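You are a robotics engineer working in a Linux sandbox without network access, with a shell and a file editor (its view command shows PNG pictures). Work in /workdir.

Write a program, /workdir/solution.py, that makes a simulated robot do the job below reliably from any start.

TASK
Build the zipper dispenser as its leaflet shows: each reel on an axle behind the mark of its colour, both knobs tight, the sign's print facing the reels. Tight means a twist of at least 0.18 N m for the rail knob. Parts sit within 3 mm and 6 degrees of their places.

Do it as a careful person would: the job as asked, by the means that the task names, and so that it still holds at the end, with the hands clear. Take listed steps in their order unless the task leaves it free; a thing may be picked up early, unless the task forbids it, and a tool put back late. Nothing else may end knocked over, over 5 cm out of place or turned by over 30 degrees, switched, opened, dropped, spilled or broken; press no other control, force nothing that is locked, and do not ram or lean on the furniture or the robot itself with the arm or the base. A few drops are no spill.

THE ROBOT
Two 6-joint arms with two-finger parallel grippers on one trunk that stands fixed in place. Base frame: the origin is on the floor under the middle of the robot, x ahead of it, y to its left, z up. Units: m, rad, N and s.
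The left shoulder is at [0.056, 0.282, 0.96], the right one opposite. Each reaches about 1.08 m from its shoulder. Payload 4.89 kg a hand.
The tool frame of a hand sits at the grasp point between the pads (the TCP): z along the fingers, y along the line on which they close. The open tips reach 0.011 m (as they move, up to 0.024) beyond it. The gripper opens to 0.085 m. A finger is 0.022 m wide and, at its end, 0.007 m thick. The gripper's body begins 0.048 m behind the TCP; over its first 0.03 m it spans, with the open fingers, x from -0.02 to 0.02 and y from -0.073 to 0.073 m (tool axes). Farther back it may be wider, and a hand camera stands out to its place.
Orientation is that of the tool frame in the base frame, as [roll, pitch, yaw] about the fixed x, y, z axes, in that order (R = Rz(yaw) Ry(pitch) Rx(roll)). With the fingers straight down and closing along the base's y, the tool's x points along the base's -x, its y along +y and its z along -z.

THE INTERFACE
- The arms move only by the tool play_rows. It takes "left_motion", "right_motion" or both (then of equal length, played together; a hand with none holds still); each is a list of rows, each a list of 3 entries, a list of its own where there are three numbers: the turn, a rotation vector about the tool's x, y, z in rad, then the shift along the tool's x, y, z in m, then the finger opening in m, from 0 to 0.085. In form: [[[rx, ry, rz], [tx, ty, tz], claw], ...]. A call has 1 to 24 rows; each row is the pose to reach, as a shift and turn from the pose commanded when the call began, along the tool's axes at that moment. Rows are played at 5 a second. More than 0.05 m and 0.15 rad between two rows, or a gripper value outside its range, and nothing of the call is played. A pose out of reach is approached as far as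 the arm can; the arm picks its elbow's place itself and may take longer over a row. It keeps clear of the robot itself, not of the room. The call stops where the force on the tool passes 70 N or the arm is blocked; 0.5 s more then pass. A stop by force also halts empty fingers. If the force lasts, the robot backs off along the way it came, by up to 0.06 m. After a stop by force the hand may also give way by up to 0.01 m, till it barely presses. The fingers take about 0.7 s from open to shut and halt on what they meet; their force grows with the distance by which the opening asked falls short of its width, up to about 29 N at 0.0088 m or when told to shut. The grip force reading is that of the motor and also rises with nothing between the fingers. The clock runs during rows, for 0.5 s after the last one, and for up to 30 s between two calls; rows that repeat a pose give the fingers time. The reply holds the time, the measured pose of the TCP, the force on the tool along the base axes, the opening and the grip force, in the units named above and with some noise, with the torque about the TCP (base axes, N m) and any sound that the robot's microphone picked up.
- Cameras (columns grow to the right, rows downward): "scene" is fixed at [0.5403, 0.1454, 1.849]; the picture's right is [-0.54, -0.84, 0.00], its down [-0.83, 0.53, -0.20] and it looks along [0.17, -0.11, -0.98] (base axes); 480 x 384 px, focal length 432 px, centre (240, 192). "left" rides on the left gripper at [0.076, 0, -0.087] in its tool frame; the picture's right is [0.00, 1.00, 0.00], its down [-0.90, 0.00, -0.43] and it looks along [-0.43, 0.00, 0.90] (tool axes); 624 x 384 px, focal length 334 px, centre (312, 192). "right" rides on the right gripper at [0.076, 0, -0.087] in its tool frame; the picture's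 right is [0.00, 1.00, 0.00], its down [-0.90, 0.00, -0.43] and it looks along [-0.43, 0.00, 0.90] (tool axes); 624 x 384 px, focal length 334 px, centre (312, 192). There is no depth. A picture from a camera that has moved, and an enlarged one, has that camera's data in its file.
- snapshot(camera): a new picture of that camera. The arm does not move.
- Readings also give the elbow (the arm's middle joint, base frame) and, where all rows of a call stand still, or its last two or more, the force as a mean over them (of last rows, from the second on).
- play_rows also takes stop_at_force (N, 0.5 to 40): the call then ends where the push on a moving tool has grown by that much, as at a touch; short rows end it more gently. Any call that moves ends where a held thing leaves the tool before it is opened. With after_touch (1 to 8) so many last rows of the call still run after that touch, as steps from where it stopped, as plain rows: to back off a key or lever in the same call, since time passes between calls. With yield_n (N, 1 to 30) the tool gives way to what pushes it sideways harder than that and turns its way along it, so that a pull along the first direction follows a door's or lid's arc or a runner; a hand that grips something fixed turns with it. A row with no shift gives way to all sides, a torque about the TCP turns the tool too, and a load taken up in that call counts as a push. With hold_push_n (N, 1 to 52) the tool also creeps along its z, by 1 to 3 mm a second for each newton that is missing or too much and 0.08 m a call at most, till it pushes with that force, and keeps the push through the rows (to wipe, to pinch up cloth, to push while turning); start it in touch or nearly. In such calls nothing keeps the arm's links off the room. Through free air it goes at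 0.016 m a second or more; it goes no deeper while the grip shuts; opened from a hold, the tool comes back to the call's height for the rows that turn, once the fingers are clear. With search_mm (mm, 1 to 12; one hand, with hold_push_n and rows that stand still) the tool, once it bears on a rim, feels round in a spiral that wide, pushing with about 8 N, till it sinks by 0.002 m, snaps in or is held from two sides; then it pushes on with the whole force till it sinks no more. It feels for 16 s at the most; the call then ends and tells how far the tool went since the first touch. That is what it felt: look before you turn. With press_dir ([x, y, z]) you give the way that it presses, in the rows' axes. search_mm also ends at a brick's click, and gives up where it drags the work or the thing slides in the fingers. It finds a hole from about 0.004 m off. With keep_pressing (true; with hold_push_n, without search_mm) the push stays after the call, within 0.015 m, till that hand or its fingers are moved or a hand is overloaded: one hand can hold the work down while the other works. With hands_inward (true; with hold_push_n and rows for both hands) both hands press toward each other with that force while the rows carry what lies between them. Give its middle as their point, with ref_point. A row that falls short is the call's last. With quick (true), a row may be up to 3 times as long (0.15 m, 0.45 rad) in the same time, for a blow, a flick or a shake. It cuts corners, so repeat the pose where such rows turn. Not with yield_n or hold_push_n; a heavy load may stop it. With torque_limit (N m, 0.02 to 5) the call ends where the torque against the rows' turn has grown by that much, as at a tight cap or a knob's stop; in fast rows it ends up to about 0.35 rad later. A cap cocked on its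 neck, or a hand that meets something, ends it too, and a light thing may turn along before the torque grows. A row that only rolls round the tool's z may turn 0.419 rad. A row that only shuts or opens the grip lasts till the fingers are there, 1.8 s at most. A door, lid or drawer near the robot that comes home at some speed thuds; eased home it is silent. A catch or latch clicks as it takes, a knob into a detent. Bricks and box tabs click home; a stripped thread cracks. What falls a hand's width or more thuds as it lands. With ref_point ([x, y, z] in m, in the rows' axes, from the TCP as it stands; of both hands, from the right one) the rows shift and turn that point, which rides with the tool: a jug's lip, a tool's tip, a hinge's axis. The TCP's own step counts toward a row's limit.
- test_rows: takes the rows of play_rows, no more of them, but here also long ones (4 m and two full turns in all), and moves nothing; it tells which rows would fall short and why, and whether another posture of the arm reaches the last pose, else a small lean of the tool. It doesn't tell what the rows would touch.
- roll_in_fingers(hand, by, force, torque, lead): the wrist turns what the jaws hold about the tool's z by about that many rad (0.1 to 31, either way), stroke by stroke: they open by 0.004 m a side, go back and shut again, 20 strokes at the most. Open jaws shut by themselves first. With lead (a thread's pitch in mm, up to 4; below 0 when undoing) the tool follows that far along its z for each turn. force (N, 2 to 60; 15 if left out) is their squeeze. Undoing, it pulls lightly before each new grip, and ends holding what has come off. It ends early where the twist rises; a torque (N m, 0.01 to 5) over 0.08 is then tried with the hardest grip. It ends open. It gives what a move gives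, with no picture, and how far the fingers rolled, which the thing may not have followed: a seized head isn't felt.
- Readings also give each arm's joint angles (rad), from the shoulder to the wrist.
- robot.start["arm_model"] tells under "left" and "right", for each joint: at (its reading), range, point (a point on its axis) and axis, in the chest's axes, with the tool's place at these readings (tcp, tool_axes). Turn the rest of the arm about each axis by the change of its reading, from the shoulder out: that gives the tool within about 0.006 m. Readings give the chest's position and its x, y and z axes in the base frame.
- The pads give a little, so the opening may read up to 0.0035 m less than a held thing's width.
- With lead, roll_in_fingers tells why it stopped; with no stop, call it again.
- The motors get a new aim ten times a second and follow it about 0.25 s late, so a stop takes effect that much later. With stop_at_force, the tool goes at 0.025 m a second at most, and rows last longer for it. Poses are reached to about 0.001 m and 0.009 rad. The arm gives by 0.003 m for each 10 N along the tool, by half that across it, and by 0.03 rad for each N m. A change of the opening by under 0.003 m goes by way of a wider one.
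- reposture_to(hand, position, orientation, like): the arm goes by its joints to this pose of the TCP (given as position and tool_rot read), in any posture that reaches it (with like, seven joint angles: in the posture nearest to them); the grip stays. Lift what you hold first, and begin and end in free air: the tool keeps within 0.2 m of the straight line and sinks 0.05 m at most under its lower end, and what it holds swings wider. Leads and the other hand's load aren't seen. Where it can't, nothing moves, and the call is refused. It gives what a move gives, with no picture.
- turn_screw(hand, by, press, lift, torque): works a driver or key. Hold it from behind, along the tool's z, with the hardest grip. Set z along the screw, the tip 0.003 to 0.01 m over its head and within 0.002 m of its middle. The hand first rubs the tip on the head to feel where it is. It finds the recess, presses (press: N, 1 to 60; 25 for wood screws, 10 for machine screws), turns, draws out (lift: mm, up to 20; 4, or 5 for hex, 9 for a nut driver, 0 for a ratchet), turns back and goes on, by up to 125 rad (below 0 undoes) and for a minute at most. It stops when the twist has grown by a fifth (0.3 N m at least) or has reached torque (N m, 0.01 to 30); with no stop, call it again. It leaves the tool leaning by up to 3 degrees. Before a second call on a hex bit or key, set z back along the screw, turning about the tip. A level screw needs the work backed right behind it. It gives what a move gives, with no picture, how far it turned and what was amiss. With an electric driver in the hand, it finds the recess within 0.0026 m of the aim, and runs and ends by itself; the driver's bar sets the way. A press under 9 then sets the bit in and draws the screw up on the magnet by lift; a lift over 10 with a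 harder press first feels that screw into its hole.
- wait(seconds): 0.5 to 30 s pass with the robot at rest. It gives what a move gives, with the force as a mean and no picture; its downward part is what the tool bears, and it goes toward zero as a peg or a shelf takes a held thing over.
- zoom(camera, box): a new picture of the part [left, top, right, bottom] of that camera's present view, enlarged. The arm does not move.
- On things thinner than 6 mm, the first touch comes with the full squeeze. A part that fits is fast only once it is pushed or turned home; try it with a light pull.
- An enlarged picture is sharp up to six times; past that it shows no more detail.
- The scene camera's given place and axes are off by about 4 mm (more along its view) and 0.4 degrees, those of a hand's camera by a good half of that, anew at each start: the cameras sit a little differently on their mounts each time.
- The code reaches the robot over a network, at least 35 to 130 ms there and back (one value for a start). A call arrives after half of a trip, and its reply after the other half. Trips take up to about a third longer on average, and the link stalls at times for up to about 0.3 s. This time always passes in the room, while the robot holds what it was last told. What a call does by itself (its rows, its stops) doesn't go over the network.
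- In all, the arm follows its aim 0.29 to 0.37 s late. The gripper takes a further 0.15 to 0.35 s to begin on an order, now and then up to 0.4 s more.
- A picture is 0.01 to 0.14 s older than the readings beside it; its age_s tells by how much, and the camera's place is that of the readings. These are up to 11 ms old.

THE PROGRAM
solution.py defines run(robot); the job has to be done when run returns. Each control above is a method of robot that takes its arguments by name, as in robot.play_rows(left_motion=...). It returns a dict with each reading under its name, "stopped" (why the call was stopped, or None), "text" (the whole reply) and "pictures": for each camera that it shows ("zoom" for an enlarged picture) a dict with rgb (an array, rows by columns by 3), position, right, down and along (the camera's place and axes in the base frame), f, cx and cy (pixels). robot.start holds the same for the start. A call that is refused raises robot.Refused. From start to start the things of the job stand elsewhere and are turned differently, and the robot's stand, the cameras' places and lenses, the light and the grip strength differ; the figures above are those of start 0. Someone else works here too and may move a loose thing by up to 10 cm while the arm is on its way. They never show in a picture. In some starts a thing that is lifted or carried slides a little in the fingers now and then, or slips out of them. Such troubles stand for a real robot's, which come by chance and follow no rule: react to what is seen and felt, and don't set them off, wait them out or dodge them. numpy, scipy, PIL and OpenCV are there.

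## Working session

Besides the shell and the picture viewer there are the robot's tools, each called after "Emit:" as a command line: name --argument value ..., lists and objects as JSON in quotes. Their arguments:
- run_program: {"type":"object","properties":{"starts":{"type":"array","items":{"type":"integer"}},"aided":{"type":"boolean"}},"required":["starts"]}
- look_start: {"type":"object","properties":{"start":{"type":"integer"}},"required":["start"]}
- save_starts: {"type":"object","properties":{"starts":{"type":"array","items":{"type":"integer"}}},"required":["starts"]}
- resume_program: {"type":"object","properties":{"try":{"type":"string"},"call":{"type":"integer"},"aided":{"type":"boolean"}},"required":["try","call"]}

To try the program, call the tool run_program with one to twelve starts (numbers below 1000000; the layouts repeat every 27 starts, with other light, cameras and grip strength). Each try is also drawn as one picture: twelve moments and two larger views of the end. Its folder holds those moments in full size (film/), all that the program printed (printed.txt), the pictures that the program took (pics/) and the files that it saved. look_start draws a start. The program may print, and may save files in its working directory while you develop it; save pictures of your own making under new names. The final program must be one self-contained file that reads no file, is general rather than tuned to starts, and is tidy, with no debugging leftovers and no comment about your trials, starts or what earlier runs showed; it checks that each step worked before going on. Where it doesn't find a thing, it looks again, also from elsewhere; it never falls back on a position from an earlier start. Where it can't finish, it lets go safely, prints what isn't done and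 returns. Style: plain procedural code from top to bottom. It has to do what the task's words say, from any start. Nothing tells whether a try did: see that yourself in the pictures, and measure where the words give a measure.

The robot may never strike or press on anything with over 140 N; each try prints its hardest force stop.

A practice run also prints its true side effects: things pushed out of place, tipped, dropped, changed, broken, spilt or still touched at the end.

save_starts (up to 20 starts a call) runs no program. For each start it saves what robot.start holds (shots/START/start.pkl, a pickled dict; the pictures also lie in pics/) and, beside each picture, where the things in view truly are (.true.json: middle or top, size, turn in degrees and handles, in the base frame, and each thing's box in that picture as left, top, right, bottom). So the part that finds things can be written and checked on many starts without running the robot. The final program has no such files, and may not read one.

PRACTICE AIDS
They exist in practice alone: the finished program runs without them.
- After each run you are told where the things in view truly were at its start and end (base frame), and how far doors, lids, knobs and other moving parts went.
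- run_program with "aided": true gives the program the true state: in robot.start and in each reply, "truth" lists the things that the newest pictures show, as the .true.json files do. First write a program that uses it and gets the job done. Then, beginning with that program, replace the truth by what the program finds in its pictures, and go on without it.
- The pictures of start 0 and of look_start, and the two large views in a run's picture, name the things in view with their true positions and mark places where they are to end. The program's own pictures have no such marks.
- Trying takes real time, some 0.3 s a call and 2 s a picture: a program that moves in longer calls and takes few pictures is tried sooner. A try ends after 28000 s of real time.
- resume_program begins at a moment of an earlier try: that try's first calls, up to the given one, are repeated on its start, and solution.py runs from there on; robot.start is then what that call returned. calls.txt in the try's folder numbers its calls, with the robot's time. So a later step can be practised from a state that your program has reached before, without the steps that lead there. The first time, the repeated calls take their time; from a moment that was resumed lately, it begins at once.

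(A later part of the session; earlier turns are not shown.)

```bash
cd /workdir && cat src/p4_survey.py
```

```text
# --------------------------------------------------------------- surveying

COUNTS = {"sign": 1, "reel": 4, "rail": 1, "upright": 5, "axle": 4, "knob": 2}
# How far from its seat a part may seem (mm); the height of a black knob shows poorly.
SEATED = {"upright": 2.8, "rail": 2.8, "knob": 4.5, "reel": 2.8, "sign": 2.2}


def blank_map(base):
    """Until the bench is mapped, the arms keep high above it and the left one keeps in."""
    STATE["corner"] = base + MAP_CORNER
    heights = np.full(MAP_CELLS[:2], base[2] + 0.145, np.float32)
    x, y, _ = np.moveaxis(cell_points(heights), -1, 0)
    unseen = np.clip(2 * (x - base[0] - 0.2), 0, 0.11) + 2.0 * (y > 0.14 - SHOULDER[1])
    STATE["map"], STATE["parts"] = {"clutter": heights, "unseen": unseen, "fringe": False}, []


def views_from_above():
    """Wide views of the bench from high up, for when the base hasn't been seen."""
    views = [make_view(call("snapshot", camera="scene")["pictures"]["scene"], "scene")]
    for hand in HANDS:
        for y in STATE["chance"].uniform(-0.1, 0.1) + np.array([-0.3, -0.05]):
            eye, middle = spot(MIRROR[hand], (0.55, y, 1.25)), spot(MIRROR[hand], (0.8, y, 0.75))
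            if go_to_best(hand, poses_that_show([eye], middle), 0):
                views.append(picture(hand))
        park(hand)
    return views


def find_base():
    """Locates the base, calibrates the cameras on it from close by, and reads its colour marks."""
    score, T = search_base(views_from_above() if "map" in STATE else list(STATE["lens"].values()))
    middle = T[:3, 3] if score > 0.3 else np.array([0.8, 0, 0.86])
    blank_map(middle)
    if score <= 0.3:
        raise Trouble("the base is not to be seen")
    STATE["base"], views = {"kind": "base", "pose": T, "model": dict(MODELS["base"])}, []
    for hand in HANDS:
        STATE["mount"][hand] = np.eye(4)
        for eye, roll in (((-0.2, -0.05, 0.28), 0), ((-0.05, -0.2, 0.28), -1.5), ((-0.02, -0.05, 0.33), -2.8),
                          ((-0.12, -0.12, 0.3), 1.5), ((0, -0.1, 0.32), 2.8), ((-0.2, 0.08, 0.28), 0.5)):
            eyes = middle + np.outer((1, 1.15), spot(MIRROR[hand], eye))
            if go_to_best(hand, poses_that_show(eyes, middle), np.array([[0], [0.2]]), roll=roll):
                views.append(picture(hand, middle, 0.42))
        park(hand)
    if len(views) < 6 or calibrate(views, np.array([8, 8, 6, 5, 4, 3, 2, 1.5, 1, 1]) * MM) < 0.5:
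        raise Trouble("the base doesn't show clearly")
    field = np.array([(x, y, 0) for x in (-2, 0, 2) for y in (-8, -4, 0, 4, 8)]) * MM
    STATE["hues"] = {mark: hue(colour_at(views, place(on_base(mark), field))) for mark in MARKS}
    STATE["base views"] = views


def sweep(hand, rows):
    """Pictures from a grid over the bench, its rows running out as far as the arm reaches."""
    base, field, views = STATE["base"]["pose"][:3, 3], obstacles(), []
    for n, y in enumerate(rows):
        def poses_at(x):
            return poses_that_show([base + (x, y, 0.35)], base + (0.85 * x, y, 0))

        reached = [x for x in np.arange(-0.225, 0.251, 0.025) if np.any(
            clearance(hand, poses_at(x), 0, field, [PARKED[other(hand)]]) >= GAPS[-1])]
        if reached:
            count = int(np.ceil((reached[-1] - reached[0]) / 0.101)) + 1
            for x in np.linspace(reached[0], reached[-1], count)[::(-1) ** n]:
                # Neighbouring pictures overlap best where the camera keeps one heading.
                if go_to_best(hand, poses_at(x), -4 * poses_at(x)[..., :3, 0] @ (EX + EY)):
                    views.append(picture(hand))
    park(hand)
    return views


def riders():
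    """The placed parts that aren't fast on the base."""
    return {step: part for step, part in STATE["placed"].items() if part["kind"] in ("reel", "sign")}


def follow(anchor, views, others, guess, least=0):
    """Moves a part that was pushed along the bench by least or more to where the views show it; False if they don't."""
    seen = refit(dict(anchor, pose=guess), views, others, (0.003, 0.003, 1e-4, 1e-4, 1e-4, 0.015))
    away, turned = offness(seen, anchor["pose"])
    if seen["support"] > 0.45 and away + 0.1 * turned >= least:
        anchor["pose"] = seen["pose"]
        for part in riders().values():
            part["pose"] = STATE["base"]["pose"] @ part["seat"]
    return seen["support"] > 0.45


def against(anchor, views, others):
    """Views with their cameras' poses set by a part, once that has been followed."""
    follow(anchor, views, others, anchor["pose"], 2.5 * MM)
    return [on_anchor(view, anchor, others) for view in views]


def follow_base(views):
    """Finds the base again in views from above."""
    base = STATE["base"]
    for moved_far in (False, True):
        guess = search_base(views)[1] if moved_far else base["pose"]
        guess = shift((base["pose"] - guess)[2, 3] * EZ) @ guess
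        on_top = [solid for part in riders().values() for solid in solids_of(dict(part, pose=guess @ part["seat"]))]
        near = nearest_views(views, guess[:3, 3], 8)
        if near and follow(base, near, on_top, guess):
            return
    raise Trouble("the base is not to be seen")


def close_views(part, count, earlier=()):
    """Views of a part from several sides."""
    hand, points = nearer_hand(middle_of(part)), skin(solids_of(part), 0.012)
    points = points[points[:, 2] >= middle_of(part)[2]]
    points = points[::len(points) // 60 + 1]
    width, views = 0.05 + 1.7 * np.ptp(points, axis=0).max(), list(earlier)
    for _ in range(count):
        view = look(hand, points, width, [part], views) or look(other(hand), points, width, [part], views)
        views += [view] if view else []
    return views


def levelled(part, views, others):
    """The best fit of a knob or rail that rests on a face, since their lean and roll show poorly."""
    along = part["pose"][:3, 1] if part["kind"] == "rail" else EY
    level = frame(np.cross(np.cross(along, EZ), along), np.cross(along, EZ), middle_of(part))
    slack = (0.003,) * 3 + ((0.02, 0.005, 0.02) if part["kind"] == "rail" else (1e-4,) * 3)
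    rests = [level @ turn(np.radians(roll) * EY) @ shift(-0.01 * EZ)
             for roll in range(0, 360, 90 if part["kind"] == "rail" else 180)]
    fits = [refit(dict(part, pose=T), views, others, slack, level) for T in rests]
    return max(fits, key=lambda p: p["support"] + 0.03 * p["pose"][2, 2])


def end_for_end(knob):
    return dict(knob, pose=knob["pose"] @ shift(0.02 * EZ) @ turn(np.pi * EX))


def leaning_fits(part, views, others, slack):
    """Fits of a sign that begin at several leans about its foot."""
    leans = np.linspace(-0.12, 0.12, 13) if part["kind"] == "sign" else ()
    return [fit(dict(part, pose=part["pose"] @ turn(lean * EY)), views, 2.5 * MM, others, slack, part["pose"])
            for lean in leans]


def best_fit(part, views, others):
    """A loose part's pose in close views."""
    starts = [part, end_for_end(part)] if part["kind"] == "knob" else [part]
    fits = [refit(start, views, others, (0.004,) * 3 + (0.1,) * 3, good=0.7) for start in starts]
    best = max(fits + leaning_fits(part, views, others, (0.002,) * 3 + (0.02,) * 3), key=lambda p: p["support"])
    best = improve(best, views, others, 0.7, 40)
    if part["kind"] in ("knob", "rail"):
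        level = max((levelled(start, views, others) for start in (part, best)), key=lambda p: p["support"])
        return level if level["support"] > best["support"] - 0.1 else best
    return best


def inspect(part):
    """Fits a part to close views; False if it isn't there."""
    views = []
    for count, enough in ((2, 0.64), (1, 0.48)):
        views = close_views(part, count, views)
        best = best_fit(part, views, all_solids([part])) if views else {"support": 0}
        if best["support"] >= enough:
            part.update(best, views=views)
            return True
    STATE["refuted"].append((part["kind"], middle_of(part)))
    return False


def against_base(views):
    return against(STATE["base"], views, all_solids([STATE["base"]]))


def is_seated(part, views):
    """Whether a part sits at its seat on the base, as these views show or else closer ones."""
    for closer in (False, True):
        views = against_base(close_views(part, 3)) if closer else views
        part["pose"], others = STATE["base"]["pose"] @ part["seat"], all_solids([part])
        if views:
            fits = [refit(part, views, others, (0.003,) * 3 + (0.02,) * 3, part["pose"])]
            seen = max(fits + leaning_fits(part, views, others, (0.001,) * 3 + (0.01,) * 3), key=lambda p: p["support"])
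            away = np.linalg.norm(middle_of(seen) - middle_of(part))
            if seen["support"] > 0.42 and away < SEATED[part["kind"]] * MM and offness(seen, part["pose"])[1] < 0.08:
                return True
    return False


def check_placed(views):
    """Strikes off the parts that no longer sit in their places."""
    for step, part in riders().items():
        if not is_seated(part, nearest_views(views, middle_of(part), 8)):
            del STATE["placed"][step]
            forget(part)


def find_loose_parts():
    """Looks in the map for the parts that aren't placed, lying in the usual ways or else oddly."""
    STATE["doubtful"] = []
    for odd, (kind, count) in itertools.product((False, True), COUNTS.items()):
        used = [part["kind"] for part in STATE["placed"].values()]
        count -= len(loose_parts(kind)) + used.count("reel" if kind == "axle" else kind)
        found = search_parts(kind, count + 2, STATE["parts"], odd) if count > 0 else []
        for rank, part in enumerate(found):
            refuted = any(k == kind and np.linalg.norm(at - middle_of(part)) < 0.01 for k, at in STATE["refuted"])
            if rank < count and part["support"] > 0.5 and not refuted:
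                adopt(part)
            else:
                STATE["doubtful"].append(part)
    STATE["doubtful"].sort(key=lambda part: -part["support"] - 0.3 * part["likeness"])


def survey():
    """Maps the bench and finds the parts."""
    first = "doubtful" not in STATE
    blank_map(STATE["base"]["pose"][:3, 3])
    for hand in HANDS:
        set_claw(hand, 0)
    rows = np.arange(-0.54, 0.46, 0.09) + STATE["chance"].uniform(-0.02, 0.02)
    views = sweep("right", rows[:7]) + sweep("left", rows[6:])
    if first:
        calibrate(views + STATE["base views"], np.array([1.5, 1, 1, 1]) * MM)
    else:
        follow_base(views)
    STATE["map"] = make_map(views)
    for part in [STATE["base"], *riders().values()]:
        adopt(part)
    check_placed(views)
    find_loose_parts()


def loose_parts(kind):
    placed = STATE["placed"].values()
    return [part for part in STATE["parts"] if part["kind"] == kind and not any(part is p for p in placed)]


def lies_on_base(part):
    return np.all(np.abs(spot(inv(STATE["base"]["pose"]), middle_of(part))[:2]) < (0.09, 0.155))


def confirmed_doubts(kind, wanted=bool):
    """Looks closely at the likeliest doubtful finds of a kind, and gives those that are real."""
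    for part in [part for part in STATE["doubtful"] if part["kind"] == kind and wanted(part)][:3]:
        STATE["doubtful"] = [rest for rest in STATE["doubtful"] if rest is not part]
        if gap_to(all_solids(), middle_of(part)) > 0 and inspect(part):
            adopt(part)
            yield part
```

```bash
cd /workdir && cat src/p5_grasp.py
```

```text
# ---------------------------------------------------------- planning grasps

APPROACH = 0.06
ROOM = 0.013
ALL_ROUND = range(0, 360, 15)
# Ways to grip: closing axis, width, points between the pads, how far the tips
# pass these (all in mm), and the turns of the fingers about the closing axis.
GRIPS = {
    "upright": [(EY, 24, [(0, 0, z) for z in (56, 46, 34, 16)], (3, 8, 14), range(0, 360, 10)),
                (EX, 50, [(0, 0, z) for z in (56, 46, 34, 16)], (0, 4, 8, 14), range(0, 360, 10))],
    "rail": [(EX, 16, [(0, y, 10) for y in (0, 8, -8, 16, -16, 28, -28)], (0, 3, 6), range(-40, 41, 5))],
    "knob": [(EX, 25, [(0, 0, 10)], (0, 3, 6), ALL_ROUND)],
    "axle": [(EX, 12, [(0, 0, 29)], (6,), (90, 80, 70, 60)), (EX, 12, [(0, 0, 29)], (3,), (90,))],
    "reel": [(EZ, 26, [(0, 0, 0)], (-23, -27), (0,))],
    "sign": [(EX, 5, [(0, y, 135) for y in range(-60, 61, 20)], (10, 18), range(-90, 91, 10))],
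}
CROWDING = [np.inf, 1.5, 0.7, 0.3, 0.1, 0.03, 0]


@functools.lru_cache(None)
def grasps_for(kind):
    """Tool poses in a part's frame, the widths they grip, and how poor their hold is."""
    solids, middle, found = MODELS[kind]["solids"], middle_of({"kind": kind, "pose": np.eye(4)}), []
    for closing, width, points, depths, turns in GRIPS[kind]:
        reach = tip_reach(width * MM)
        pads = np.array([[(x, s * (width / 2 - 2), z) for x in np.linspace(-10, 10, 9) for z in np.arange(-37, 0, 2)]
                         for s in (1, -1)]) * MM + reach * EZ
        palm = skin(hand_solids(width * MM), 0.007)
        palm = palm[(palm[:, 2] < reach - 0.04) & (palm[:, 2] > -0.13)]
        for point, depth, degrees, side in itertools.product(points, depths, turns, (1, -1)):
            z = spot(turn(np.radians(degrees) * closing), -EX if closing[2] else -EZ)
            G = frame(z, np.cross(side * closing, z), np.array(point) * MM + (depth * MM - reach) * z)
            touching = place(G, pads)[gap_to(solids, place(G, pads)) < 0]
            if len(touching) > 3 and gap_to(solids, place(G, palm)).min() > 4 * MM:
                lever = np.linalg.norm((touching.mean(0) - middle) * (10, 30 if kind == "rail" else 10, 2))
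                behind_fingers = max(-spot(inv(G), middle)[0], 0)
                found.append((G, width * MM, len(touching), lever + 10 * behind_fingers))
    poses, widths, touch, costs = map(np.array, zip(*found))
    return poses, widths, 0.4 * np.log(touch.max() / touch) + costs


def same_poses(kind, T):
    spins = [turn(a * EZ) for a in np.radians(ALL_ROUND)] if MODELS[kind]["round"] else [np.eye(4)]
    return np.array([T @ same @ spin for same in MODELS[kind]["same"] for spin in spins])


@functools.lru_cache(None)
def skews_for(kind):
    """Small turns of the hand off square, for tight spots, and their costs for each grasp."""
    angles = np.radians(list(itertools.product((0, 7, -7, 14, -14), (0,), (0, 8, -8, 16, -16))))
    skews = np.array([nudged(np.eye(4), np.r_[0, 0, 0, a], 0.015 * EZ) for a in angles])
    costs = []
    for G, width, _ in zip(*grasps_for(kind)):
        fingers = hand_points(round((width + ROOM) / MM))
        gaps = gap_to(MODELS[kind]["solids"], place(G @ skews, fingers[fingers[:, 2] > -0.05]))
        costs.append(np.where(gaps.min(1) > 2.5 * MM, np.linalg.norm(angles * (7, 0, 5), axis=1), np.inf))
    return skews, np.transpose(costs)


def tool_costs(hand, tools, widths, ways, field, wanted=True, most_lean=1.15):
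    """The cost of gripping or letting go at tool poses; infinite where there is no room.

    ways holds the straight ways by which the part comes or goes.
    """
    q, reached = arm_joints(hand, tools)
    lean = np.arccos(np.clip(-tools[..., 2, 2], -1, 1))
    reached &= (lean < most_lean) & wanted & (q[..., 2] > 0.33) & (np.abs(q[..., 5]) < JOINT_RANGE[5, 1] - 0.15)
    gaps, back = np.where(reached, GAPS[-1], -1.0), -APPROACH * tools[..., :3, 2]
    for by, extra in ((0 * back, ROOM), (0 * back, 0), (ways, 0), (back, ROOM), (back / 2, ROOM), (ways / 2, 0)):
        for width in np.unique(widths):
            live = (gaps >= 0) & (widths == width)
            poses = tools[live]
            poses[:, :3, 3] += np.broadcast_to(by, back.shape)[live]
            gaps[live] = np.minimum(gaps[live], clearance(
                hand, poses, min(width + extra, WIDEST), field, [PARKED[other(hand)]]))
    crowding = np.take(CROWDING, np.searchsorted(GAPS, gaps, "right"))
    tried = sum((distance(tools, T) < 0.02) & (angle(tools, T) < 0.35) for T in STATE["tried grasps"])
    return 0.7 * lean ** 2 + 0.03 * np.abs(q[..., 5]) + strain(q) + crowding + tried


def end_costs(kind, poses, ways, field, wanted=True, most_lean=1.15, askew=False):
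    """For each hand and grasp: the least cost over these poses of a part, and the pose that has it."""
    grasps, widths, _ = grasps_for(kind)
    skews, extra = skews_for(kind) if askew else (np.eye(4)[None], 0.0)
    tools = poses[:, None, None] @ grasps @ skews[:, None]
    results = []
    for hand in HANDS:
        costs = extra + tool_costs(hand, tools, widths, np.reshape(ways, (-1, 1, 1, 3)), field,
                                   wanted & np.isfinite(extra), most_lean)
        costs, each = costs.reshape(-1, len(grasps)), np.arange(len(grasps))
        results.append((costs.min(0), tools.reshape(-1, len(grasps), 4, 4)[costs.argmin(0), each] @ inv(grasps)))
    return tuple(map(np.array, zip(*results)))


def way_out(part):
    """The straight way by which a part is lifted from where it lies."""
    up = part["pose"][:3, 2] if part["kind"] == "sign" and part["pose"][2, 2] > 0.95 else EZ
    return up * {"reel": 0.035, "sign": 0.03}.get(part["kind"], 0.025)


def pick_costs(part, field, **options):
    return end_costs(part["kind"], same_poses(part["kind"], part["pose"]), way_out(part), field, **options)


def best_plan(kind, picking, placing):
    """The hand and grasp that serve best at both ends of a move."""
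    grasps, widths, own = grasps_for(kind)
    costs = picking[0] + placing[0] + own
    at = np.unravel_index(costs.argmin(), costs.shape)
    return {"cost": costs[at], "hand": HANDS[at[0]], "grip": inv(grasps[at[1]]), "width": widths[at[1]],
            "from": picking[1][at], "to": placing[1][at]}


def free_spots(field, least_room):
    """Level places on the bench with room round them."""
    chart = STATE["map"]
    ground = np.maximum(chart["heights"], field[0])
    rough = (cv2.dilate(ground, disc(0.006)) - cv2.erode(ground, disc(0.006)) > 4 * MM)
    rough |= (ground > chart["tray"] + 3 * MM) | ~ndimage.binary_closing(chart["known"], disc(0.006))
    room = ndimage.distance_transform_edt(~rough) * CELL
    points = cell_points(cv2.blur(chart["heights"], (9, 9)))
    worth = np.minimum(room, 0.07) - 0.1 * np.linalg.norm(points - STATE["base"]["pose"][:3, 3] + 0.08 * EX, axis=-1)
    worth[room < least_room] = -np.inf
    spots = []
    while len(spots) < 4 and np.isfinite(worth.max()):
        spots.append(points[np.unravel_index(worth.argmax(), worth.shape)])
        worth[np.linalg.norm(points - spots[-1], axis=-1) < 0.1] = -np.inf
    return spots


def resting_poses(kind, field):
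    """Poses in which a part can be left on the bench, each with a cost."""
    standing, flat, on_side = np.eye(4), turn(np.pi / 2 * EX), turn(np.pi / 2 * EY)
    rests = {"upright": (standing, flat, on_side), "axle": (flat,), "knob": (standing, flat)}.get(kind, ())
    found = []
    for cost, rest in enumerate(rests):
        corners = skin(moved(rest, MODELS[kind]["solids"]), 0.004)
        rest = shift(-np.r_[corners[:, :2].mean(0), corners[:, 2].min()]) @ rest
        for at in free_spots(field, np.ptp(corners[:, :2], axis=0).max() / 2 + 4 * MM):
            found += [(shift(at) @ turn(np.radians(yaw) * EZ) @ rest, 0.3 * cost) for yaw in range(0, 360, 30)]
    return found


def plan_by_way_of_rest(kind, picking, placing, field):
    """A move to a free spot from which the part can be gripped better.

    Of the grasps that serve at either end, it weighs the two best for each turn of the fingers.
    """
    grasps, _, own = grasps_for(kind)
    alike, wanted = angle(grasps[:, None], grasps) < 0.01, False
    for costs in (picking[0].min(0) + own, placing[0].min(0) + own):
        wanted |= np.isfinite(costs) & ((alike & (costs < costs[:, None])).sum(1) < 2)
    best = {"cost": np.inf}
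    for T, cost in resting_poses(kind, field):
        resting = pick_costs({"kind": kind, "pose": T}, field, wanted=wanted)
        plan = best_plan(kind, picking, resting)
        plan["cost"] += min(best_plan(kind, resting, placing)["cost"], 6 + 5 * cost) + cost + 1.5
        best = min(best, plan, key=lambda p: p["cost"])
    return dict(best, rest=True)


def plan_move(part, goals, ways, most_lean):
    """How a part is best gripped, and whether it goes to a goal at once or is first set down."""
    kind, field, plans = part["kind"], obstacles([part]), []
    placing = end_costs(kind, goals, ways, field, most_lean=most_lean)
    for askew in (False,) if MODELS[kind]["round"] else (False, True):
        if all(plan["cost"] > 4.5 for plan in plans):
            picking = pick_costs(part, field, most_lean=max(most_lean, 1.15), askew=askew)
            plans.append(best_plan(kind, picking, placing))
            if plans[-1]["cost"] > 3.5 and np.isfinite(picking[0]).any():
                plans.append(plan_by_way_of_rest(kind, picking, placing, field))
    return min(plans, key=lambda plan: plan["cost"])


# ---------------------------------------------------------- handling parts

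def let_go(hand):
    """Opens the fingers and backs the hand off along them."""
    part = STATE["held"].pop(hand, None)
    set_claw(hand, (part["width"] if part else float(reading(hand, "grip_width"))) + ROOM)
    backs = [tool(hand) @ shift(-back * APPROACH * EZ) for back in (1, 0.7, 0.4, 0.1)]
    go_straight(hand, next((T for T in backs if arm_joints(hand, T)[1]), backs[-1]), 0.012)


def excess_width(hand):
    return float(reading(hand, "grip_width")) - STATE["held"][hand]["width"]


def play_in_fingers(hand):
    """How far a held part may have shifted and turned; more where it sits askew between the pads."""
    askew = np.clip(excess_width(hand) / 0.004 - 0.25, 0, 1)
    return np.array([0.004, 0.0005, 0.004, 0.01, 0.1, 0.01]) + askew * np.array([0, 0.002, 0, 0.08, 0, 0.08])


def check_hold(hand):
    if not -4.2 * MM < excess_width(hand) < 9 * MM:
        raise Trouble(f"the {STATE['held'][hand]['kind']} isn't in the fingers")


def own_view(hand):
    """A view of the held part by the hand that holds it."""
    part = STATE["held"][hand]
    point = spot(tool(hand), 0.035 * EZ) if part["kind"] in ("rail", "sign") else middle_of(part)
    return picture(hand, point, {"knob": 0.14, "axle": 0.14, "rail": 0.3, "sign": 0.3}.get(part["kind"], 0.2))


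def find_in_fingers(hand, views, others, at, good):
    """The held part as these views show it, its hand being at that pose, and whether it has slipped.

    A slip has to explain the views clearly better than the grip as it was.
    """
    part, slack = STATE["held"][hand], play_in_fingers(hand)
    part = dict(part, pose=at @ part["grip"])
    still = fit(part, views, 2.5 * MM, others, slack * (0.25, 0.8, 0.25, 0.5, 0.15, 0.5), at)
    best = still if still["support"] >= good else refit(part, views, others, slack, at, good)
    # A knob looks much the same however it is turned.
    if best["support"] < min(good, 0.7) and part["kind"] != "knob":
        grip = part["grip"] if excess_width(hand) > 2 * MM else part["square grip"]
        poses = [at @ nudged(grip, np.r_[0, 0, 0, a * EY], 0.01 * EZ) for a in np.radians(np.arange(-96, 97, 4))]
        shifts = np.array([(x, 0, z) for x in range(-26, 27, 2) for z in range(-26, 31, 2)]) * MM @ at[:3, :3].T
        pads = place(at, np.array([(x, 0, z) for x in (-10, 0, 10) for z in range(-12, 25, 4)]) * MM)
        for T in scan(best, views, others, poses, shifts)[:12]:
            tried = fit(dict(part, pose=T), views, 3 * MM, others, slack, at)
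            if tried["support"] > best["support"] + 0.08 and gap_to(solids_of(tried), pads).min() < 5 * MM:
                best = tried
    slipped = best["support"] > max(still["support"] + 0.08, 0.42)
    return best if slipped else still, slipped


def check_grip(hand):
    """Makes sure that the part is still held; where it may have slipped far, the other camera looks too."""
    check_hold(hand)
    part, views = STATE["held"][hand], [dict(own_view(hand), slack=0.2 * MM)]
    seen, slipped = find_in_fingers(hand, views, all_solids([part]), tool(hand), 0.6)
    slipped &= np.linalg.norm(middle_of(seen) - middle_of(part)) > 3 * MM or angle(seen["pose"], part["pose"]) > 0.05
    if slipped or (seen["shown"] > 30 and seen["support"] < 0.42):
        points = skin(solids_of(part), 0.02)
        for _ in range(2):
            view = look(other(hand), points, 0.1 + 1.5 * np.ptp(points, axis=0).max(), (), views, 0.9, [tool(hand)])
            views += [dict(view, slack=1.2 * MM)] if view else []
        seen, slipped = find_in_fingers(hand, views, all_solids([part]), tool(hand), 0.7)
        park(other(hand))
    if seen["shown"] > 30 and seen["support"] < 0.38:
        raise Trouble(f"it doesn't show how the {part['kind']} sits in the fingers", part)
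    if slipped:
        part["pose"], part["grip"] = seen["pose"], inv(tool(hand)) @ seen["pose"]


def take_hold(part, plan):
    """Closes a hand on a part, after a last look at where that lies."""
    hand, grasp = plan["hand"], plan["from"] @ inv(plan["grip"])
    STATE["tried grasps"].append(grasp)
    park(other(hand))
    set_claw(hand, plan["width"] + ROOM)
    if not travel(hand, grasp @ shift(-APPROACH * EZ)):
        raise Trouble(f"there is no way to the {part['kind']}", part)
    view = picture(hand, spot(grasp, 0.015 * EZ), 0.4 if part["kind"] in ("rail", "sign") else 0.16)
    seen = refit(part, [dict(view, slack=0.1 * MM)], all_solids([part]), (0.001,) * 3 + (0.01,) * 3)
    if seen["shown"] > 30 and seen["support"] < 0.35:
        raise Trouble(f"the {part['kind']} has been moved", part)
    change = seen["pose"] @ inv(part["pose"]) if seen["shown"] > 30 else np.eye(4)
    lying = min(same_poses(part["kind"], part["pose"]), key=lambda T: angle(T, plan["from"]))
    grasp, lying = change @ grasp, change @ lying
    settle(hand, grasp @ shift(-APPROACH * EZ))
    go_straight(hand, grasp, 0.005, stop_at_force=5)
    if distance(tool(hand), grasp) > 4 * MM:
        go_straight(hand, grasp @ shift(-APPROACH * EZ))
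        raise Trouble(f"the fingers met something at the {part['kind']}", part)
    excess = set_claw(hand, 0) - plan["width"]
    # Fingers that come askew either turn the part square or hold it as it lies.
    part.update(pose=lying if excess > 2 * MM else change @ plan["from"], home=lying, grasp=grasp, width=plan["width"])
    part["grip"], part["square grip"] = inv(tool(hand)) @ part["pose"], plan["grip"]
    STATE["held"][hand] = part
    if not -4.2 * MM < excess < 9 * MM:
        let_go(hand)
        raise Trouble(f"the fingers missed the {part['kind']}", part)


def pick_up(part, plan):
    hand, way = plan["hand"], way_out(part)
    take_hold(part, plan)
    if go_straight(hand, shift(way) @ STATE["aim"][hand], 0.005, stop_at_force=20):
        slide(hand, part["home"], 0.004, stop_at_force=4)
        let_go(hand)
        raise Trouble(f"the {part['kind']} didn't come up", part)
    check_grip(hand)


def tool_for(hand, T):
    """The pose of the hand that puts its part at T."""
    return T @ inv(STATE["held"][hand]["grip"])


def slide(hand, T, stride, **options):
    """Shifts the held part to the place of T without turning the hand."""
    lever = (STATE["held"][hand]["pose"] - tool(hand))[:3, 3]
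    return go_straight(hand, pose(STATE["aim"][hand][:3, :3], T[:3, 3] - lever), stride, **options)


def is_near(hand, T):
    """Whether a small move of the hand puts its part at T."""
    return distance(tool(hand), tool_for(hand, T)) < 8 * MM and angle(tool(hand), tool_for(hand, T)) < 0.11


def carry(hand, goal, way):
    """Brings the held part to where its straight way to the goal begins; tells what stopped it there, if anything."""
    part = STATE["held"][hand]
    for _ in range(4):
        extras = np.array([0.015, 0.008, 0.002])
        halts = np.array([shift(way + extra * unit(way)) @ goal for extra in extras])
        gaps = np.minimum(gauge(hand, obstacles([part]))(tool_for(hand, halts)), 2 * MM)
        order = np.lexsort((np.where(gaps < 0, extras, -extras), -gaps))
        halt = next((T for T in halts[order] if travel(hand, tool_for(hand, T))), None)
        if halt is None:
            raise Trouble(f"there is no way for the {part['kind']}", part)
        check_grip(hand)
        if is_near(hand, halt):
            settle(hand, tool_for(hand, halt))
            return slide(hand, shift(way) @ goal, 0.004, stop_at_force=4)
    raise Trouble(f"the {part['kind']} keeps slipping in the fingers", part)


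def take_aim(hand, anchor, seat, sights):
    """Where the hand's own readings have the held part's seat on an anchor, as both cameras see these two.

    sights are sets of points that the other hand is to look at.
    """
    part = STATE["held"][hand]
    others, views, end = all_solids([part, anchor]), [own_view(hand)], tool_for(hand, anchor["pose"] @ seat)
    for points in sights:
        view = look(other(hand), points, 0.17, (), views, 0.9, [tool(hand), end, end @ shift(-APPROACH * EZ)])
        views += [view] if view else []
    views = against(anchor, views, others + solids_of(part))
    if max(view["support"] for view in views) < 0.45:
        raise Trouble(f"the {anchor['kind']} isn't where it was")
    at = views[0]["correction"] @ tool(hand)
    seen, slipped = find_in_fingers(hand, views, others + solids_of(anchor), at, 0.8)
    if seen["support"] > 0.42 and (slipped or len(views) > 1):
        part["grip"] = inv(at) @ seen["pose"]
    return inv(views[0]["correction"]) @ anchor["pose"] @ seat


def push(hand, goal, way, force, stride=1.5 * MM, beyond=3 * MM):
    """Moves the held part toward its goal till it meets a force; gives the distance left."""
    slide(hand, shift(-beyond * unit(way)) @ goal, stride, stop_at_force=force)
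    check_hold(hand)
    return (STATE["held"][hand]["pose"] - goal)[:3, 3] @ unit(way)


def wiggle(hand, way):
    """Rubs the held part round under a light push, so that it drops into the hole on whose rim it stands."""
    t = np.linspace(0, 1, 22)
    radius = np.interp(t, (0, 0.3, 0.85, 1), (0, 2, 3.5, 0))
    steps = np.c_[radius * np.cos(16 * t), radius * np.sin(16 * t), np.full(len(t), -2.5)] * MM
    play(hand, [shift(step) @ STATE["aim"][hand] for step in place(frame(way, EX), steps)], stop_at_force=12)


def set_down(hand, goal, way=0.008 * EZ):
    """Lowers the held part till it rests, and lets go."""
    if not carry(hand, goal, way) and push(hand, goal, way, 2.5, 1 * MM, 0.02) > 0.012:
        wiggle(hand, way)
        push(hand, goal, way, 2.5, 1 * MM, 0.02)
    let_go(hand)


def put_aside(hand):
    """Leaves the held part on a free spot or where it came from."""
    part = STATE["held"][hand]
    field, way = obstacles([part]), way_out(dict(part, pose=part["home"]))
    choices = resting_poses(part["kind"], field)
    choices += [(T, 2 * (part["kind"] == "upright") - 1) for T in same_poses(part["kind"], part["home"])]
    goals, costs = map(np.array, zip(*choices, (part["grasp"] @ part["grip"], 20)))
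    costs = costs + tool_costs(hand, tool_for(hand, goals), part["width"], way, field, most_lean=1.6)
    if np.isinf(costs.min()):
        raise Trouble(f"there is no place for the {part['kind']}")
    set_down(hand, goals[costs.argmin()], way)


def clear_hands():
    """Sets down what a hand still holds, and parks both arms."""
    for hand in list(STATE["held"]):
        try:
            check_hold(hand)
            put_aside(hand)
        except Trouble:
            if reading(hand, "grip_width") > 1.5 * MM:
                drop = spot(tool(hand), 0.025 * EZ)[2] - STATE["map"]["bench"]
                go_straight(hand, shift(-drop * EZ) @ STATE["aim"][hand], 0.004, stop_at_force=3)
            let_go(hand)
    for hand in sorted(HANDS, key=lambda hand: -tool(hand)[2, 3]):
        park(hand)


def come_before(poses, opening, part, costs):
    """Brings the nearer hand in front of the cheapest of these poses that has room beside a part; gives that hand."""
    hand = nearer_hand(middle_of(part))
    park(other(hand))
    set_claw(hand, opening)
    free = clearance(hand, poses, opening, obstacles([part]), [PARKED[other(hand)]]) >= 2 * MM
    if not go_to_best(hand, poses[free] @ shift(-APPROACH * EZ), costs[free]):
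        raise Trouble(f"there is no way to the {part['kind']}")
    return hand


def drag_clear(part):
    """Presses on a part that leaves the fingers no room, and draws it toward the open."""
    field, points = obstacles([part]), skin(solids_of(part), 0.005)

    def worth(step):
        swept = points + np.outer((0.3, 0.6, 1), step)[:, None] + 4 * MM * EZ
        gripping = pick_costs(dict(part, pose=shift(step) @ part["pose"]), field)[0].min()
        return 200 * np.mean(swept[..., 2] < field[0][cells_of(swept)]) + min(gripping, 20)

    headings = [spot(turn(a * EZ), EX) for a in np.radians(ALL_ROUND)]
    step = min((0.03 * heading for heading in headings), key=worth)
    top = points[points[:, 2] > points[:, 2].max() - 2 * MM].mean(0)
    ways = [unit(lean * step / 0.03 + EZ) for lean in (0, 0.2, 0.4)]
    presses = np.array([frame(-way, x, top + tip_reach(0) * way) for way in ways for x in headings])
    hand = come_before(presses, 0, part, 1 + presses[:, 2, 2])
    over = STATE["aim"][hand]
    if go_straight(hand, over @ shift((APPROACH + 4 * MM) * EZ), 0.004, stop_at_force=3):
        go_straight(hand, shift(step) @ STATE["aim"][hand], 0.003, hold_push_n=5)
        STATE["aim"][hand] = tool(hand)
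        part["pose"] = shift(step) @ part["pose"]
    go_straight(hand, STATE["aim"][hand] @ shift(-APPROACH * EZ))


def candidates(kind, goals, ways):
    """The loose parts of a kind, each seen from close by: any on the base, then the easiest, then the doubtful."""
    def effort(part):
        field = obstacles([part])
        plan = best_plan(kind, pick_costs(part, field), end_costs(kind, goals, ways, field))
        return not lies_on_base(part), plan["cost"]

    loose = loose_parts(kind)
    loose += confirmed_doubts(kind, lambda part: lies_on_base(part) and part["support"] > 0.35)
    for part in sorted(loose, key=effort) if len(loose) > 1 else loose:
        if not inspect(part):
            raise Trouble(f"the {kind} isn't where it was")
        yield part
    yield from confirmed_doubts(kind)


def fetch(parts, anchor, goals, ways, most_lean=1.15):
    """Picks up one of these parts so that it can go to one of the goals; gives the hand and its seat on the anchor."""
    hemmed_in = []
    for part in parts:
        for _ in range(4):
            plan = plan_move(part, goals, ways, most_lean)
            if np.isinf(plan["cost"]):
                hemmed_in += [part] * (part["kind"] not in ("reel", "sign"))
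                break
            pick_up(part, plan)
            if not plan.get("rest"):
                return plan["hand"], inv(anchor["pose"]) @ plan["to"]
            set_down(plan["hand"], plan["to"])
            if not inspect(part):
                raise Trouble(f"the {part['kind']} didn't stay where it was laid")
    if hemmed_in:
        drag_clear(hemmed_in[0])
        raise Trouble(f"the {hemmed_in[0]['kind']} had to be drawn clear", hemmed_in[0])
    raise Trouble("no such part is to be seen where it can be gripped")
```

```bash
cd /workdir && cat src/p6_task.py; ls runs | head -40; cat dev/tail_common.py dev/ed.py lg.sh
```

```text
# --------------------------------------------------------------- the steps

def region(T, x, y, z):
    """Points over a box (mm) in the frame T."""
    return place(T, skin([box(x, y, z)], 0.015))


def insert(hand, anchor, seat, way, sights, force, short=2 * MM, beyond=3 * MM, rub=True):
    """Lines the held part up with its seat on an anchor and pushes it along its way, till no more than short is left.

    Gives the seat's pose as the hand's own readings have it.
    """
    part, aim = STATE["held"][hand], anchor["pose"] @ seat
    for _ in range(4):
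        if not is_near(hand, shift(way) @ aim) and carry(hand, aim, way):
            slide(hand, shift(2 * way) @ aim, 0.004)
            raise Trouble(f"something is in the {part['kind']}'s way")
        aim = take_aim(hand, anchor, seat, sights)
        if is_near(hand, shift(way) @ aim):
            settle(hand, tool_for(hand, shift(way) @ aim))
            slide(hand, shift(way) @ aim, 0.01)
            left = push(hand, aim, way, force, beyond=beyond)
            if left > short and rub:
                wiggle(hand, way)
                left = push(hand, aim, way, force, beyond=beyond)
            if left < short:
                return aim
            slide(hand, shift(way) @ aim, 0.004)
    raise Trouble(f"the {part['kind']} doesn't go in", part)


def leave_seated(hand, seat):
    """Lets go of a part and makes sure that it sits at its seat on the base; gives that part."""
    part = STATE["held"][hand]
    let_go(hand)
    part.update(seat=seat, pose=STATE["base"]["pose"] @ seat)
    views = [picture(either, middle_of(part), 0.22) for either in HANDS if not is_parked(either)]
    if not is_seated(part, against_base(views)):
        raise Trouble(f"the {part['kind']} doesn't sit in its place", part)
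    return part


def join_base(part):
    """Counts a part that is fast on the base as a piece of it; gives that part."""
    model, own = STATE["base"]["model"], MODELS[part["kind"]]
    model["solids"] = model["solids"] + moved(part["seat"], own["solids"])
    if part["kind"] == "upright":
        model["edges"] = np.vstack([model["edges"], offset(own["edges"], part["seat"][:3, 3] / MM)])
    forget(part)
    return part


def fit_upright(mortise):
    base, goals, way = STATE["base"], same_poses("upright", on_base(mortise)), 0.022 * EZ
    hand, seat = fetch(candidates("upright", goals, way), base, goals, way)
    aim = insert(hand, base, seat, way, [region(goals[0], (-18, 18), (-7, 7), (4, 50))], 5, 8 * MM, 0)
    push(hand, aim, way, 15, beyond=6 * MM)
    return join_base(leave_seated(hand, seat))


def fit_rail(middle):
    base, goals, way = STATE["base"], same_poses("rail", on_base(middle)), (STUD_HEIGHT + 6) * MM * EZ
    hand, seat = fetch(candidates("rail", goals, way), base, goals, way)
    insert(hand, base, seat, way, [region(on_base(stud), (-9, 9), (-13, 13), (15, 46)) for stud in STUDS], 5)
    return join_base(leave_seated(hand, seat))


def start_knob(goals):
    """Sets a knob on a stud and feels that it has dropped over its end; gives that knob and its hand."""
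    base, way = STATE["base"], (STUD_HEIGHT - RAIL_HEIGHT + 7) * MM * EZ
    hand, seat = fetch(candidates("knob", goals, way), base, goals, way, most_lean=0.05)
    knob, sights = STATE["held"][hand], [region(goals[0], (-13, 13), (-13, 13), (3, 22))] * 2
    for _ in range(3):
        aim = insert(hand, base, seat, way, sights, 4, 12 * MM, rub=False)
        touching = tool(hand)
        felt = play(hand, [STATE["aim"][hand]] * 3, hold_push_n=8, search_mm=4)
        STATE["aim"][hand] = tool(hand)
        if felt and "held from two sides" in felt and (knob["pose"] - aim)[2, 3] < 8.5 * MM:
            if (touching - tool(hand))[2, 3] < 2 * MM:
                settle(hand, touching)
            return knob, hand
        slide(hand, shift(way) @ knob["pose"], 0.004)
    raise Trouble("the knob doesn't find its stud", knob)


def fit_knob(stud):
    seat = shift((np.array(stud) + RAIL_HEIGHT * EZ) * MM)
    goals = same_poses("knob", STATE["base"]["pose"] @ seat)
    begun = [(knob, None) for knob in loose_parts("knob")
             if distance(knob["pose"], goals[0]) < 0.008 and inspect(knob) and knob["pose"][2, 2] > 0.9]
    knob, hand = begun[0] if begun else start_knob(goals)
    # The wrist turns about its own axis, so the knob has to lie on that.
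    if hand and (np.hypot(*(tool(hand) - knob["pose"])[:2, 3]) > 2 * MM or tool(hand)[2, 2] > -0.998):
        let_go(hand)
        hand = None
    if not hand:
        knob["pose"] = shift(knob["pose"][:3, 3])
        picking = pick_costs(knob, obstacles([knob]), most_lean=0.05)
        plan = best_plan("knob", picking, picking)
        hand = plan["hand"]
        take_hold(knob, plan)
    for _ in range(6):
        stopped = call("roll_in_fingers", hand=hand, by=25, force=20, torque=KNOB_TORQUE, lead=1.0)["stopped"]
        STATE["aim"][hand] = tool(hand)
        if stopped and "torque asked for" in stopped:
            return join_base(leave_seated(hand, seat))
        if stopped and "nothing" in stopped:
            break
    let_go(hand)
    raise Trouble("the knob doesn't get tight", knob)


def tape_hue(reel):
    rings = ((42.5, 8), (42.5, -8), (33, 13.5), (33, -13.5))
    points = place(reel["pose"], np.vstack([circle(*ring, 1, 48)[:, :3] for ring in rings]))
    return hue(colour_at(reel["views"], points[points[:, 2] >= np.percentile(points[:, 2], 80)], solids_of(reel)))


def reel_for(mark):
    """The loose reel that goes behind a mark, when each free mark gets the reel most like it."""
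    marks = [free for free in MARKS if (fit_reel, free) not in STATE["placed"]]
    reels = loose_parts("reel")
    reels += itertools.islice(confirmed_doubts("reel"), max(len(marks) - len(reels), 0))
    if len(reels) < len(marks):
        raise Trouble("a reel is not to be seen")
    unlike = np.array([[np.sum((tape - STATE["hues"][free]) ** 2) for free in marks] for tape in map(tape_hue, reels)])
    order = min(itertools.permutations(range(len(reels)), len(marks)),
                key=lambda order: unlike[order, range(len(marks))].sum())
    return reels[order[marks.index(mark)]]


def axle_in(reel):
    """How far along its bore a reel's views show an axle; None if they show none."""
    slack, others, T = (3e-4, 3e-4, 0.003, 0.01, 0.01, 0.01), all_solids(), reel["pose"]
    fits = [fit({"kind": "axle", "pose": T @ shift(z * EZ)}, reel["views"], 2 * MM, others, slack, T)
            for z in np.arange(-0.016, 0.017, 0.004)]
    best = max(fits, key=lambda axle: axle["support"])
    return spot(inv(T), middle_of(best))[2] if best["support"] > 0.45 else None


def thread_axle(reel):
    """Pushes an axle through a reel's bore."""
    goals, length = same_poses("axle", reel["pose"]), 0.043
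    ways = length * goals[:, :3, 2]
    hand, seat = fetch(candidates("axle", goals, ways), reel, goals, ways)
    axle, goal = STATE["held"][hand], reel["pose"] @ seat
    STATE["threaded"] = True
    sights = [region(goal, (-8, 8), (-8, 8), (14, 40))]
    insert(hand, reel, seat, length * goal[:3, 2], sights, 2.5, 4 * MM, -1 * MM, rub=False)
    let_go(hand)
    forget(axle)


def centre_axle(reel, offset):
    """Pinches the axle's ends, so that it stands out alike on both sides of the reel."""
    middle, axis = middle_of(reel), reel["pose"][:3, 2]
    ways = [spot(turn(a * axis), -EZ) for a in np.radians(np.arange(-45, 46, 15))]
    pinches = np.array([frame(z, np.cross(side * axis, z), middle + (4 * MM - tip_reach(AXLE_LENGTH)) * z)
                        for z in ways for side in (1, -1)])
    opening = min(AXLE_LENGTH + ROOM + 2 * abs(offset), WIDEST)
    hand = come_before(pinches, opening, reel, 3 * (1 + pinches[:, 2, 2]))
    over = STATE["aim"][hand]
    stopped = go_straight(hand, over @ shift(APPROACH * EZ), 0.005, stop_at_force=3)
    width = opening if stopped else set_claw(hand, AXLE_LENGTH - 4 * MM)
    set_claw(hand, opening)
    go_straight(hand, over)
    if abs(width - AXLE_LENGTH) > 2.5 * MM:
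        raise Trouble("the axle isn't felt in the reel", reel)


def give_axle(reel):
    """Sees to it that an axle sits in the middle of a reel."""
    offset = axle_in(reel) if STATE["threaded"] else None
    if offset is None:
        thread_axle(reel)
        if not inspect(reel):
            raise Trouble("the reel didn't stay in its cradle")
        offset = axle_in(reel) or 0
    centre_axle(reel, offset)


def fit_reel(mark):
    base, reel, way = STATE["base"], reel_for(mark), 0.028 * EZ
    reel["seat"] = shift(np.array([MORTISES[0][0], mark[1], AXLE_HEIGHT]) * MM) @ turn(np.pi / 2 * EX)
    goal = base["pose"] @ reel["seat"]
    if not inspect(reel):
        raise Trouble("the reel isn't where it was")
    if not lies_on_base(reel):
        give_axle(reel)
    if distance(reel["pose"], goal) > SEATED["reel"] * MM:
        hand, seat = fetch([reel], base, same_poses("reel", goal), way)
        insert(hand, base, seat, way, [region(goal, (-8, 8), (18, 36), (-25, 25))], 3, rub=False)
        leave_seated(hand, seat)
    STATE["threaded"] = False
    return reel


def print_forward(sign):
    """The sign, its pose turned so that the printed side, with its blue band on top, is toward -x."""
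    band = np.array([(-3, y, z) for y in range(-72, 73, 12) for z in (110, 125, 144)]) * MM
    middle, views = shift(0.075 * EZ), sign["views"]
    poses = np.array([sign["pose"] @ middle @ turn(np.pi * axis) @ inv(middle) for axis in (0 * EZ, EX, EY, EZ)])
    for more in (0, 1, 1):
        views = close_views(sign, more, views)
        hues = np.array([hue(colour_at([view for view in views if (inv(T) @ view["pose"])[0, 3] < -0.08],
                                       place(T, band))) for T in poses])
        blueness = hues[:, 2] - hues[:, 0] + 0.02 * poses[:, 2, 2]
        if blueness.max() > 0.1:
            break
    sign["pose"] = poses[blueness.argmax()]
    return sign


def fit_sign(slot):
    """The sign enters with one corner, slides to that end of the slot, and is then set level."""
    base, goals, way = STATE["base"], on_base(slot, -SLOT_DEPTH)[None], (SLOT_DEPTH + 6) * MM * EZ
    hand, seat = fetch(map(print_forward, candidates("sign", goals, way)), base, goals, way, most_lean=1.45)
    sign, side = STATE["held"][hand], 1 if hand == "right" else -1
    tipped = nudged(np.eye(4), np.array([0, 0, 0, -0.09 * side, 0, 0]), np.array([0, 0.08 * side, 0.008]))
    entry = shift((0, -0.005 * side, 0.006)) @ tipped
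    corner = region(goals[0], (-3, 3), (68 * side, 84 * side), (SLOT_DEPTH + 2, SLOT_DEPTH + 25))
    for _ in range(3):
        aim = insert(hand, base, seat @ entry, SLOT_DEPTH * MM * EZ, [corner] * 2, 2.5, 3 * MM, 0)
        slide(hand, shift(0.01 * side * base["pose"][:3, 1]) @ aim, 1 * MM, stop_at_force=1.5)
        go_straight(hand, tool_for(hand, sign["pose"] @ inv(tipped)), 2 * MM, stop_at_force=5)
        aim = aim @ inv(entry)
        if angle(sign["pose"], aim) < 0.03 and push(hand, aim, way, 5, beyond=3 * MM) < 6 * MM:
            return leave_seated(hand, seat)
        slide(hand, shift(way) @ sign["pose"], 0.004)
    raise Trouble("the sign doesn't go in", sign)


# ----------------------------------------------------------------- the job

STEPS = {(step, at): f"{name} {number}" if len(places) > 1 else name
         for step, name, places in ((fit_upright, "upright", MORTISES), (fit_rail, "rail", [RAIL_MIDDLE]),
                                    (fit_knob, "knob", STUDS), (fit_reel, "reel", MARKS),
                                    (fit_sign, "sign", [SIGN_SLOT]))
         for number, at in enumerate(places, 1)}
MOST_TRIES = 5


def begin(robot):
    pictures = robot.start["pictures"]
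    STATE.update(robot=robot, readings=dict(robot.start), held={}, parts=[], placed={}, refuted=[], threaded=False,
                 chance=np.random.default_rng(0), claw={hand: WIDEST for hand in HANDS},
                 mount={camera: np.eye(4) for camera in pictures},
                 white={hand: np.full(3, 200.0) for hand in HANDS})
    STATE["tried grasps"] = []
    STATE["aim"] = {hand: tool(hand) for hand in HANDS}
    STATE["lens"] = {camera: make_view(shot, camera, (), WIDEST if camera in HANDS else None)
                     for camera, shot in pictures.items()}


def take_step(step, at):
    """After a mishap with a part, a step is tried again at once if that part is found where it was left."""
    for _ in range(2):
        try:
            return step(at)
        except Trouble as trouble:
            clear_hands()
            if not (trouble.part and inspect(trouble.part)):
                raise
            print(f"Trying again: {trouble}")
    return step(at)


def build():
    """Takes the steps that are left, in the leaflet's order, and looks the result over."""
    if "hues" not in STATE:
        find_base()
    clear_hands()
    survey()
    for step, at in STEPS:
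        if (step, at) not in STATE["placed"]:
            STATE["placed"][step, at] = take_step(step, at)
            STATE["tried grasps"].clear()
    clear_hands()
    views = sweep("right", [-0.09]) + sweep("left", [0.09])
    follow_base(views)
    check_placed(views)


def run(robot):
    begin(robot)
    tries = collections.Counter()
    while len(STATE["placed"]) < len(STEPS) and max(tries.values(), default=0) < MOST_TRIES:
        try:
            build()
        except (Trouble, robot.Refused) as trouble:
            print(f"Looking the bench over again: {trouble}")
        tries[len(STATE["placed"])] += 1
    try:
        clear_hands()
    except (Trouble, robot.Refused) as trouble:
        print(f"The hands aren't clear: {trouble}")
    left = [name for step, name in STEPS.items() if step not in STATE["placed"]]
    print("Not done: " + ", ".join(left) if left else "The dispenser is built.")
019_start0
019_start1
019_start2
019_start5
019_start6
019_start7
020_start1
020_start10
020_start11
020_start3
020_start7
020_start8
020_start9
021_start0


# ======================= development only
import pickle, time, os, sys
np.set_printoptions(precision=1,suppress=True,linewidth=200)
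DEV={'calls':0,'t0':time.time(),'n':0}
_call=call
def call(name,**kw):
    DEV['calls']+=1
    r=_call(name,**kw)
    if r.get('stopped'): log(f"    {name} stopped:",r['stopped'][:110])
    if 'truth' in r: DEV['truth']=r['truth']
    for line in r.get('text','').split('\n'):
        if line.startswith(('sound','heard')) or 'microphone' in line: log('    SOUND',line[:150])
    return r
def log(*a): print(f"[{DEV['calls']} t={STATE['readings'].get('t',0):.0f} real={time.time()-DEV['t0']:.0f}]",*a,flush=True,file=DEV.get('logfile',sys.stdout))
class Pk(pickle.Pickler):
    def persistent_id(self,o):
        if isinstance(o,dict) and 'tones' in o:
            if 'file' not in o:
                DEV['n']+=1;o['file']=f"{DEV['dir']}/v{DEV['calls']}_{DEV['n']}.pkl"
                pickle.dump({k:v for k,v in o.items() if k!='tones'},open(os.path.basename(o['file']),'wb'))
            return o['file']
        if o is STATE.get('robot'): return 'robot'
        if callable(o) and getattr(o,'__name__','').startswith('fit_'): return 'fn:'+o.__name__
class Uk(pickle.Unpickler):
    memo_={}
    def persistent_load(self,f):
        if f=='robot': return None
        if f.startswith('fn:'): return globals()[f[3:]]
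        if f not in self.memo_:
            v=pickle.load(open(f,'rb'));v['tones']=tones_of(v['rgb']);v.setdefault('slack',0.0006);self.memo_[f]=v
        return self.memo_[f]
def checkpoint(tag):
    with open(f"ck_{DEV['calls']}_{tag}.pkl",'wb') as f: Pk(f).dump(STATE)
    log('checkpoint',tag)
def restore(path,robot=None):
    STATE.clear();STATE.update(Uk(open(path,'rb')).load());STATE['robot']=robot
    DEV['calls']=int(os.path.basename(path).split('_')[1])
    if 'placed' not in STATE:
        STATE['placed']={};STATE['threaded']=False;STATE['hues']=dict(zip(MARKS,STATE['hues']))
        for p in STATE['parts']:
            if p.get('placed'):
                p['seat']=inv(STATE['base']['pose'])@p['pose']
                k=min([k for k in STEPS if k[0].__name__=='fit_'+p['kind']],key=lambda k:abs(k[1][1]*MM-p['seat'][1,3]));STATE['placed'][k]=p
    STATE.setdefault('tried grasps',[])
    for p in STATE['held'].values(): p.setdefault('square grip',p['grip'])
    if robot is not None: STATE['readings'].update(robot.start)
def show(part): 
    T=part['pose'];return f"{part['kind']} {middle_of(part)*1000} tilt {np.degrees(np.arccos(np.clip(T[2,2],-1,1))):.1f} yaw {np.degrees(np.arctan2(T[1,0],T[0,0])):.1f} sup {part.get('support',0):.2f}"
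def overlay(name,views,parts,others=()):
    ims=[]
    for view in views:
        im=view['rgb'].copy()
        for part in parts:
            if len(parts)==1 and len(views)>1 and 'correction' not in view: parts=[part]=[fit(part,[dict(view,slack=1e-5)],1.5*MM,others,(0.0006,)*3+(1e-4,)*3)]
            pts,miss,_,pix,found=match_edges(part,view,1.2*MM,list(others)+[s for p in parts if p is not part for s in solids_of(p)])
            ok=(found>0.3)&(np.abs(miss)<np.hypot(0.7*pix,0.35*MM))
            for p,o in zip(project(view,pts),ok): cv2.circle(im,tuple(int(round(x*16)) for x in p),22,(0,255,0) if o else (255,0,0),-1,cv2.LINE_AA,4)
        ims.append(im)
    cv2.imwrite(f"o{DEV['calls']:04d}_{name}.jpg",np.hstack(ims)[...,::-1])
class F:
    def __init__(s,name): s.name='/workdir/src/'+name; s.t=open(s.name).read()
    def rep(s,a,b):
        assert s.t.count(a)==1,(a,s.t.count(a)); s.t=s.t.replace(a,b); s.save()
    def fn(s,name,text):
        "replace a whole top-level function"
        a=s.t.index('def '+name+'('); b=s.t.find('\n\n\n',a); b=len(s.t) if b<0 else b
        s.t=s.t[:a]+text.strip('\n')+(s.t[b:] or '\n'); s.save()
    def save(s): open(s.name,'w').write(s.t)
p1,p2,p3,p4,p5,p6=[F(n) for n in ('p1_shapes.py','p2_vision.py','p3_motion.py','p4_survey.py','p5_grasp.py','p6_task.py')]
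#!/bin/bash
# lg.sh run from to
grep -v "^\S* t=\S* real=\S*      " runs/$1/log.txt | grep -v checkpoint | sed 's/ t=[0-9]* real=[0-9]*//' | sed 's/play_rows stopped: stopped in row/stop/; s/: the force on the tool changed by as much.*/ F/' | awk -v a=${2:-0} -v b=${3:-99999} '{n=substr($1,2)+0; if (n>=a && n<=b) print}' | cut -c1-${4:-190}
```

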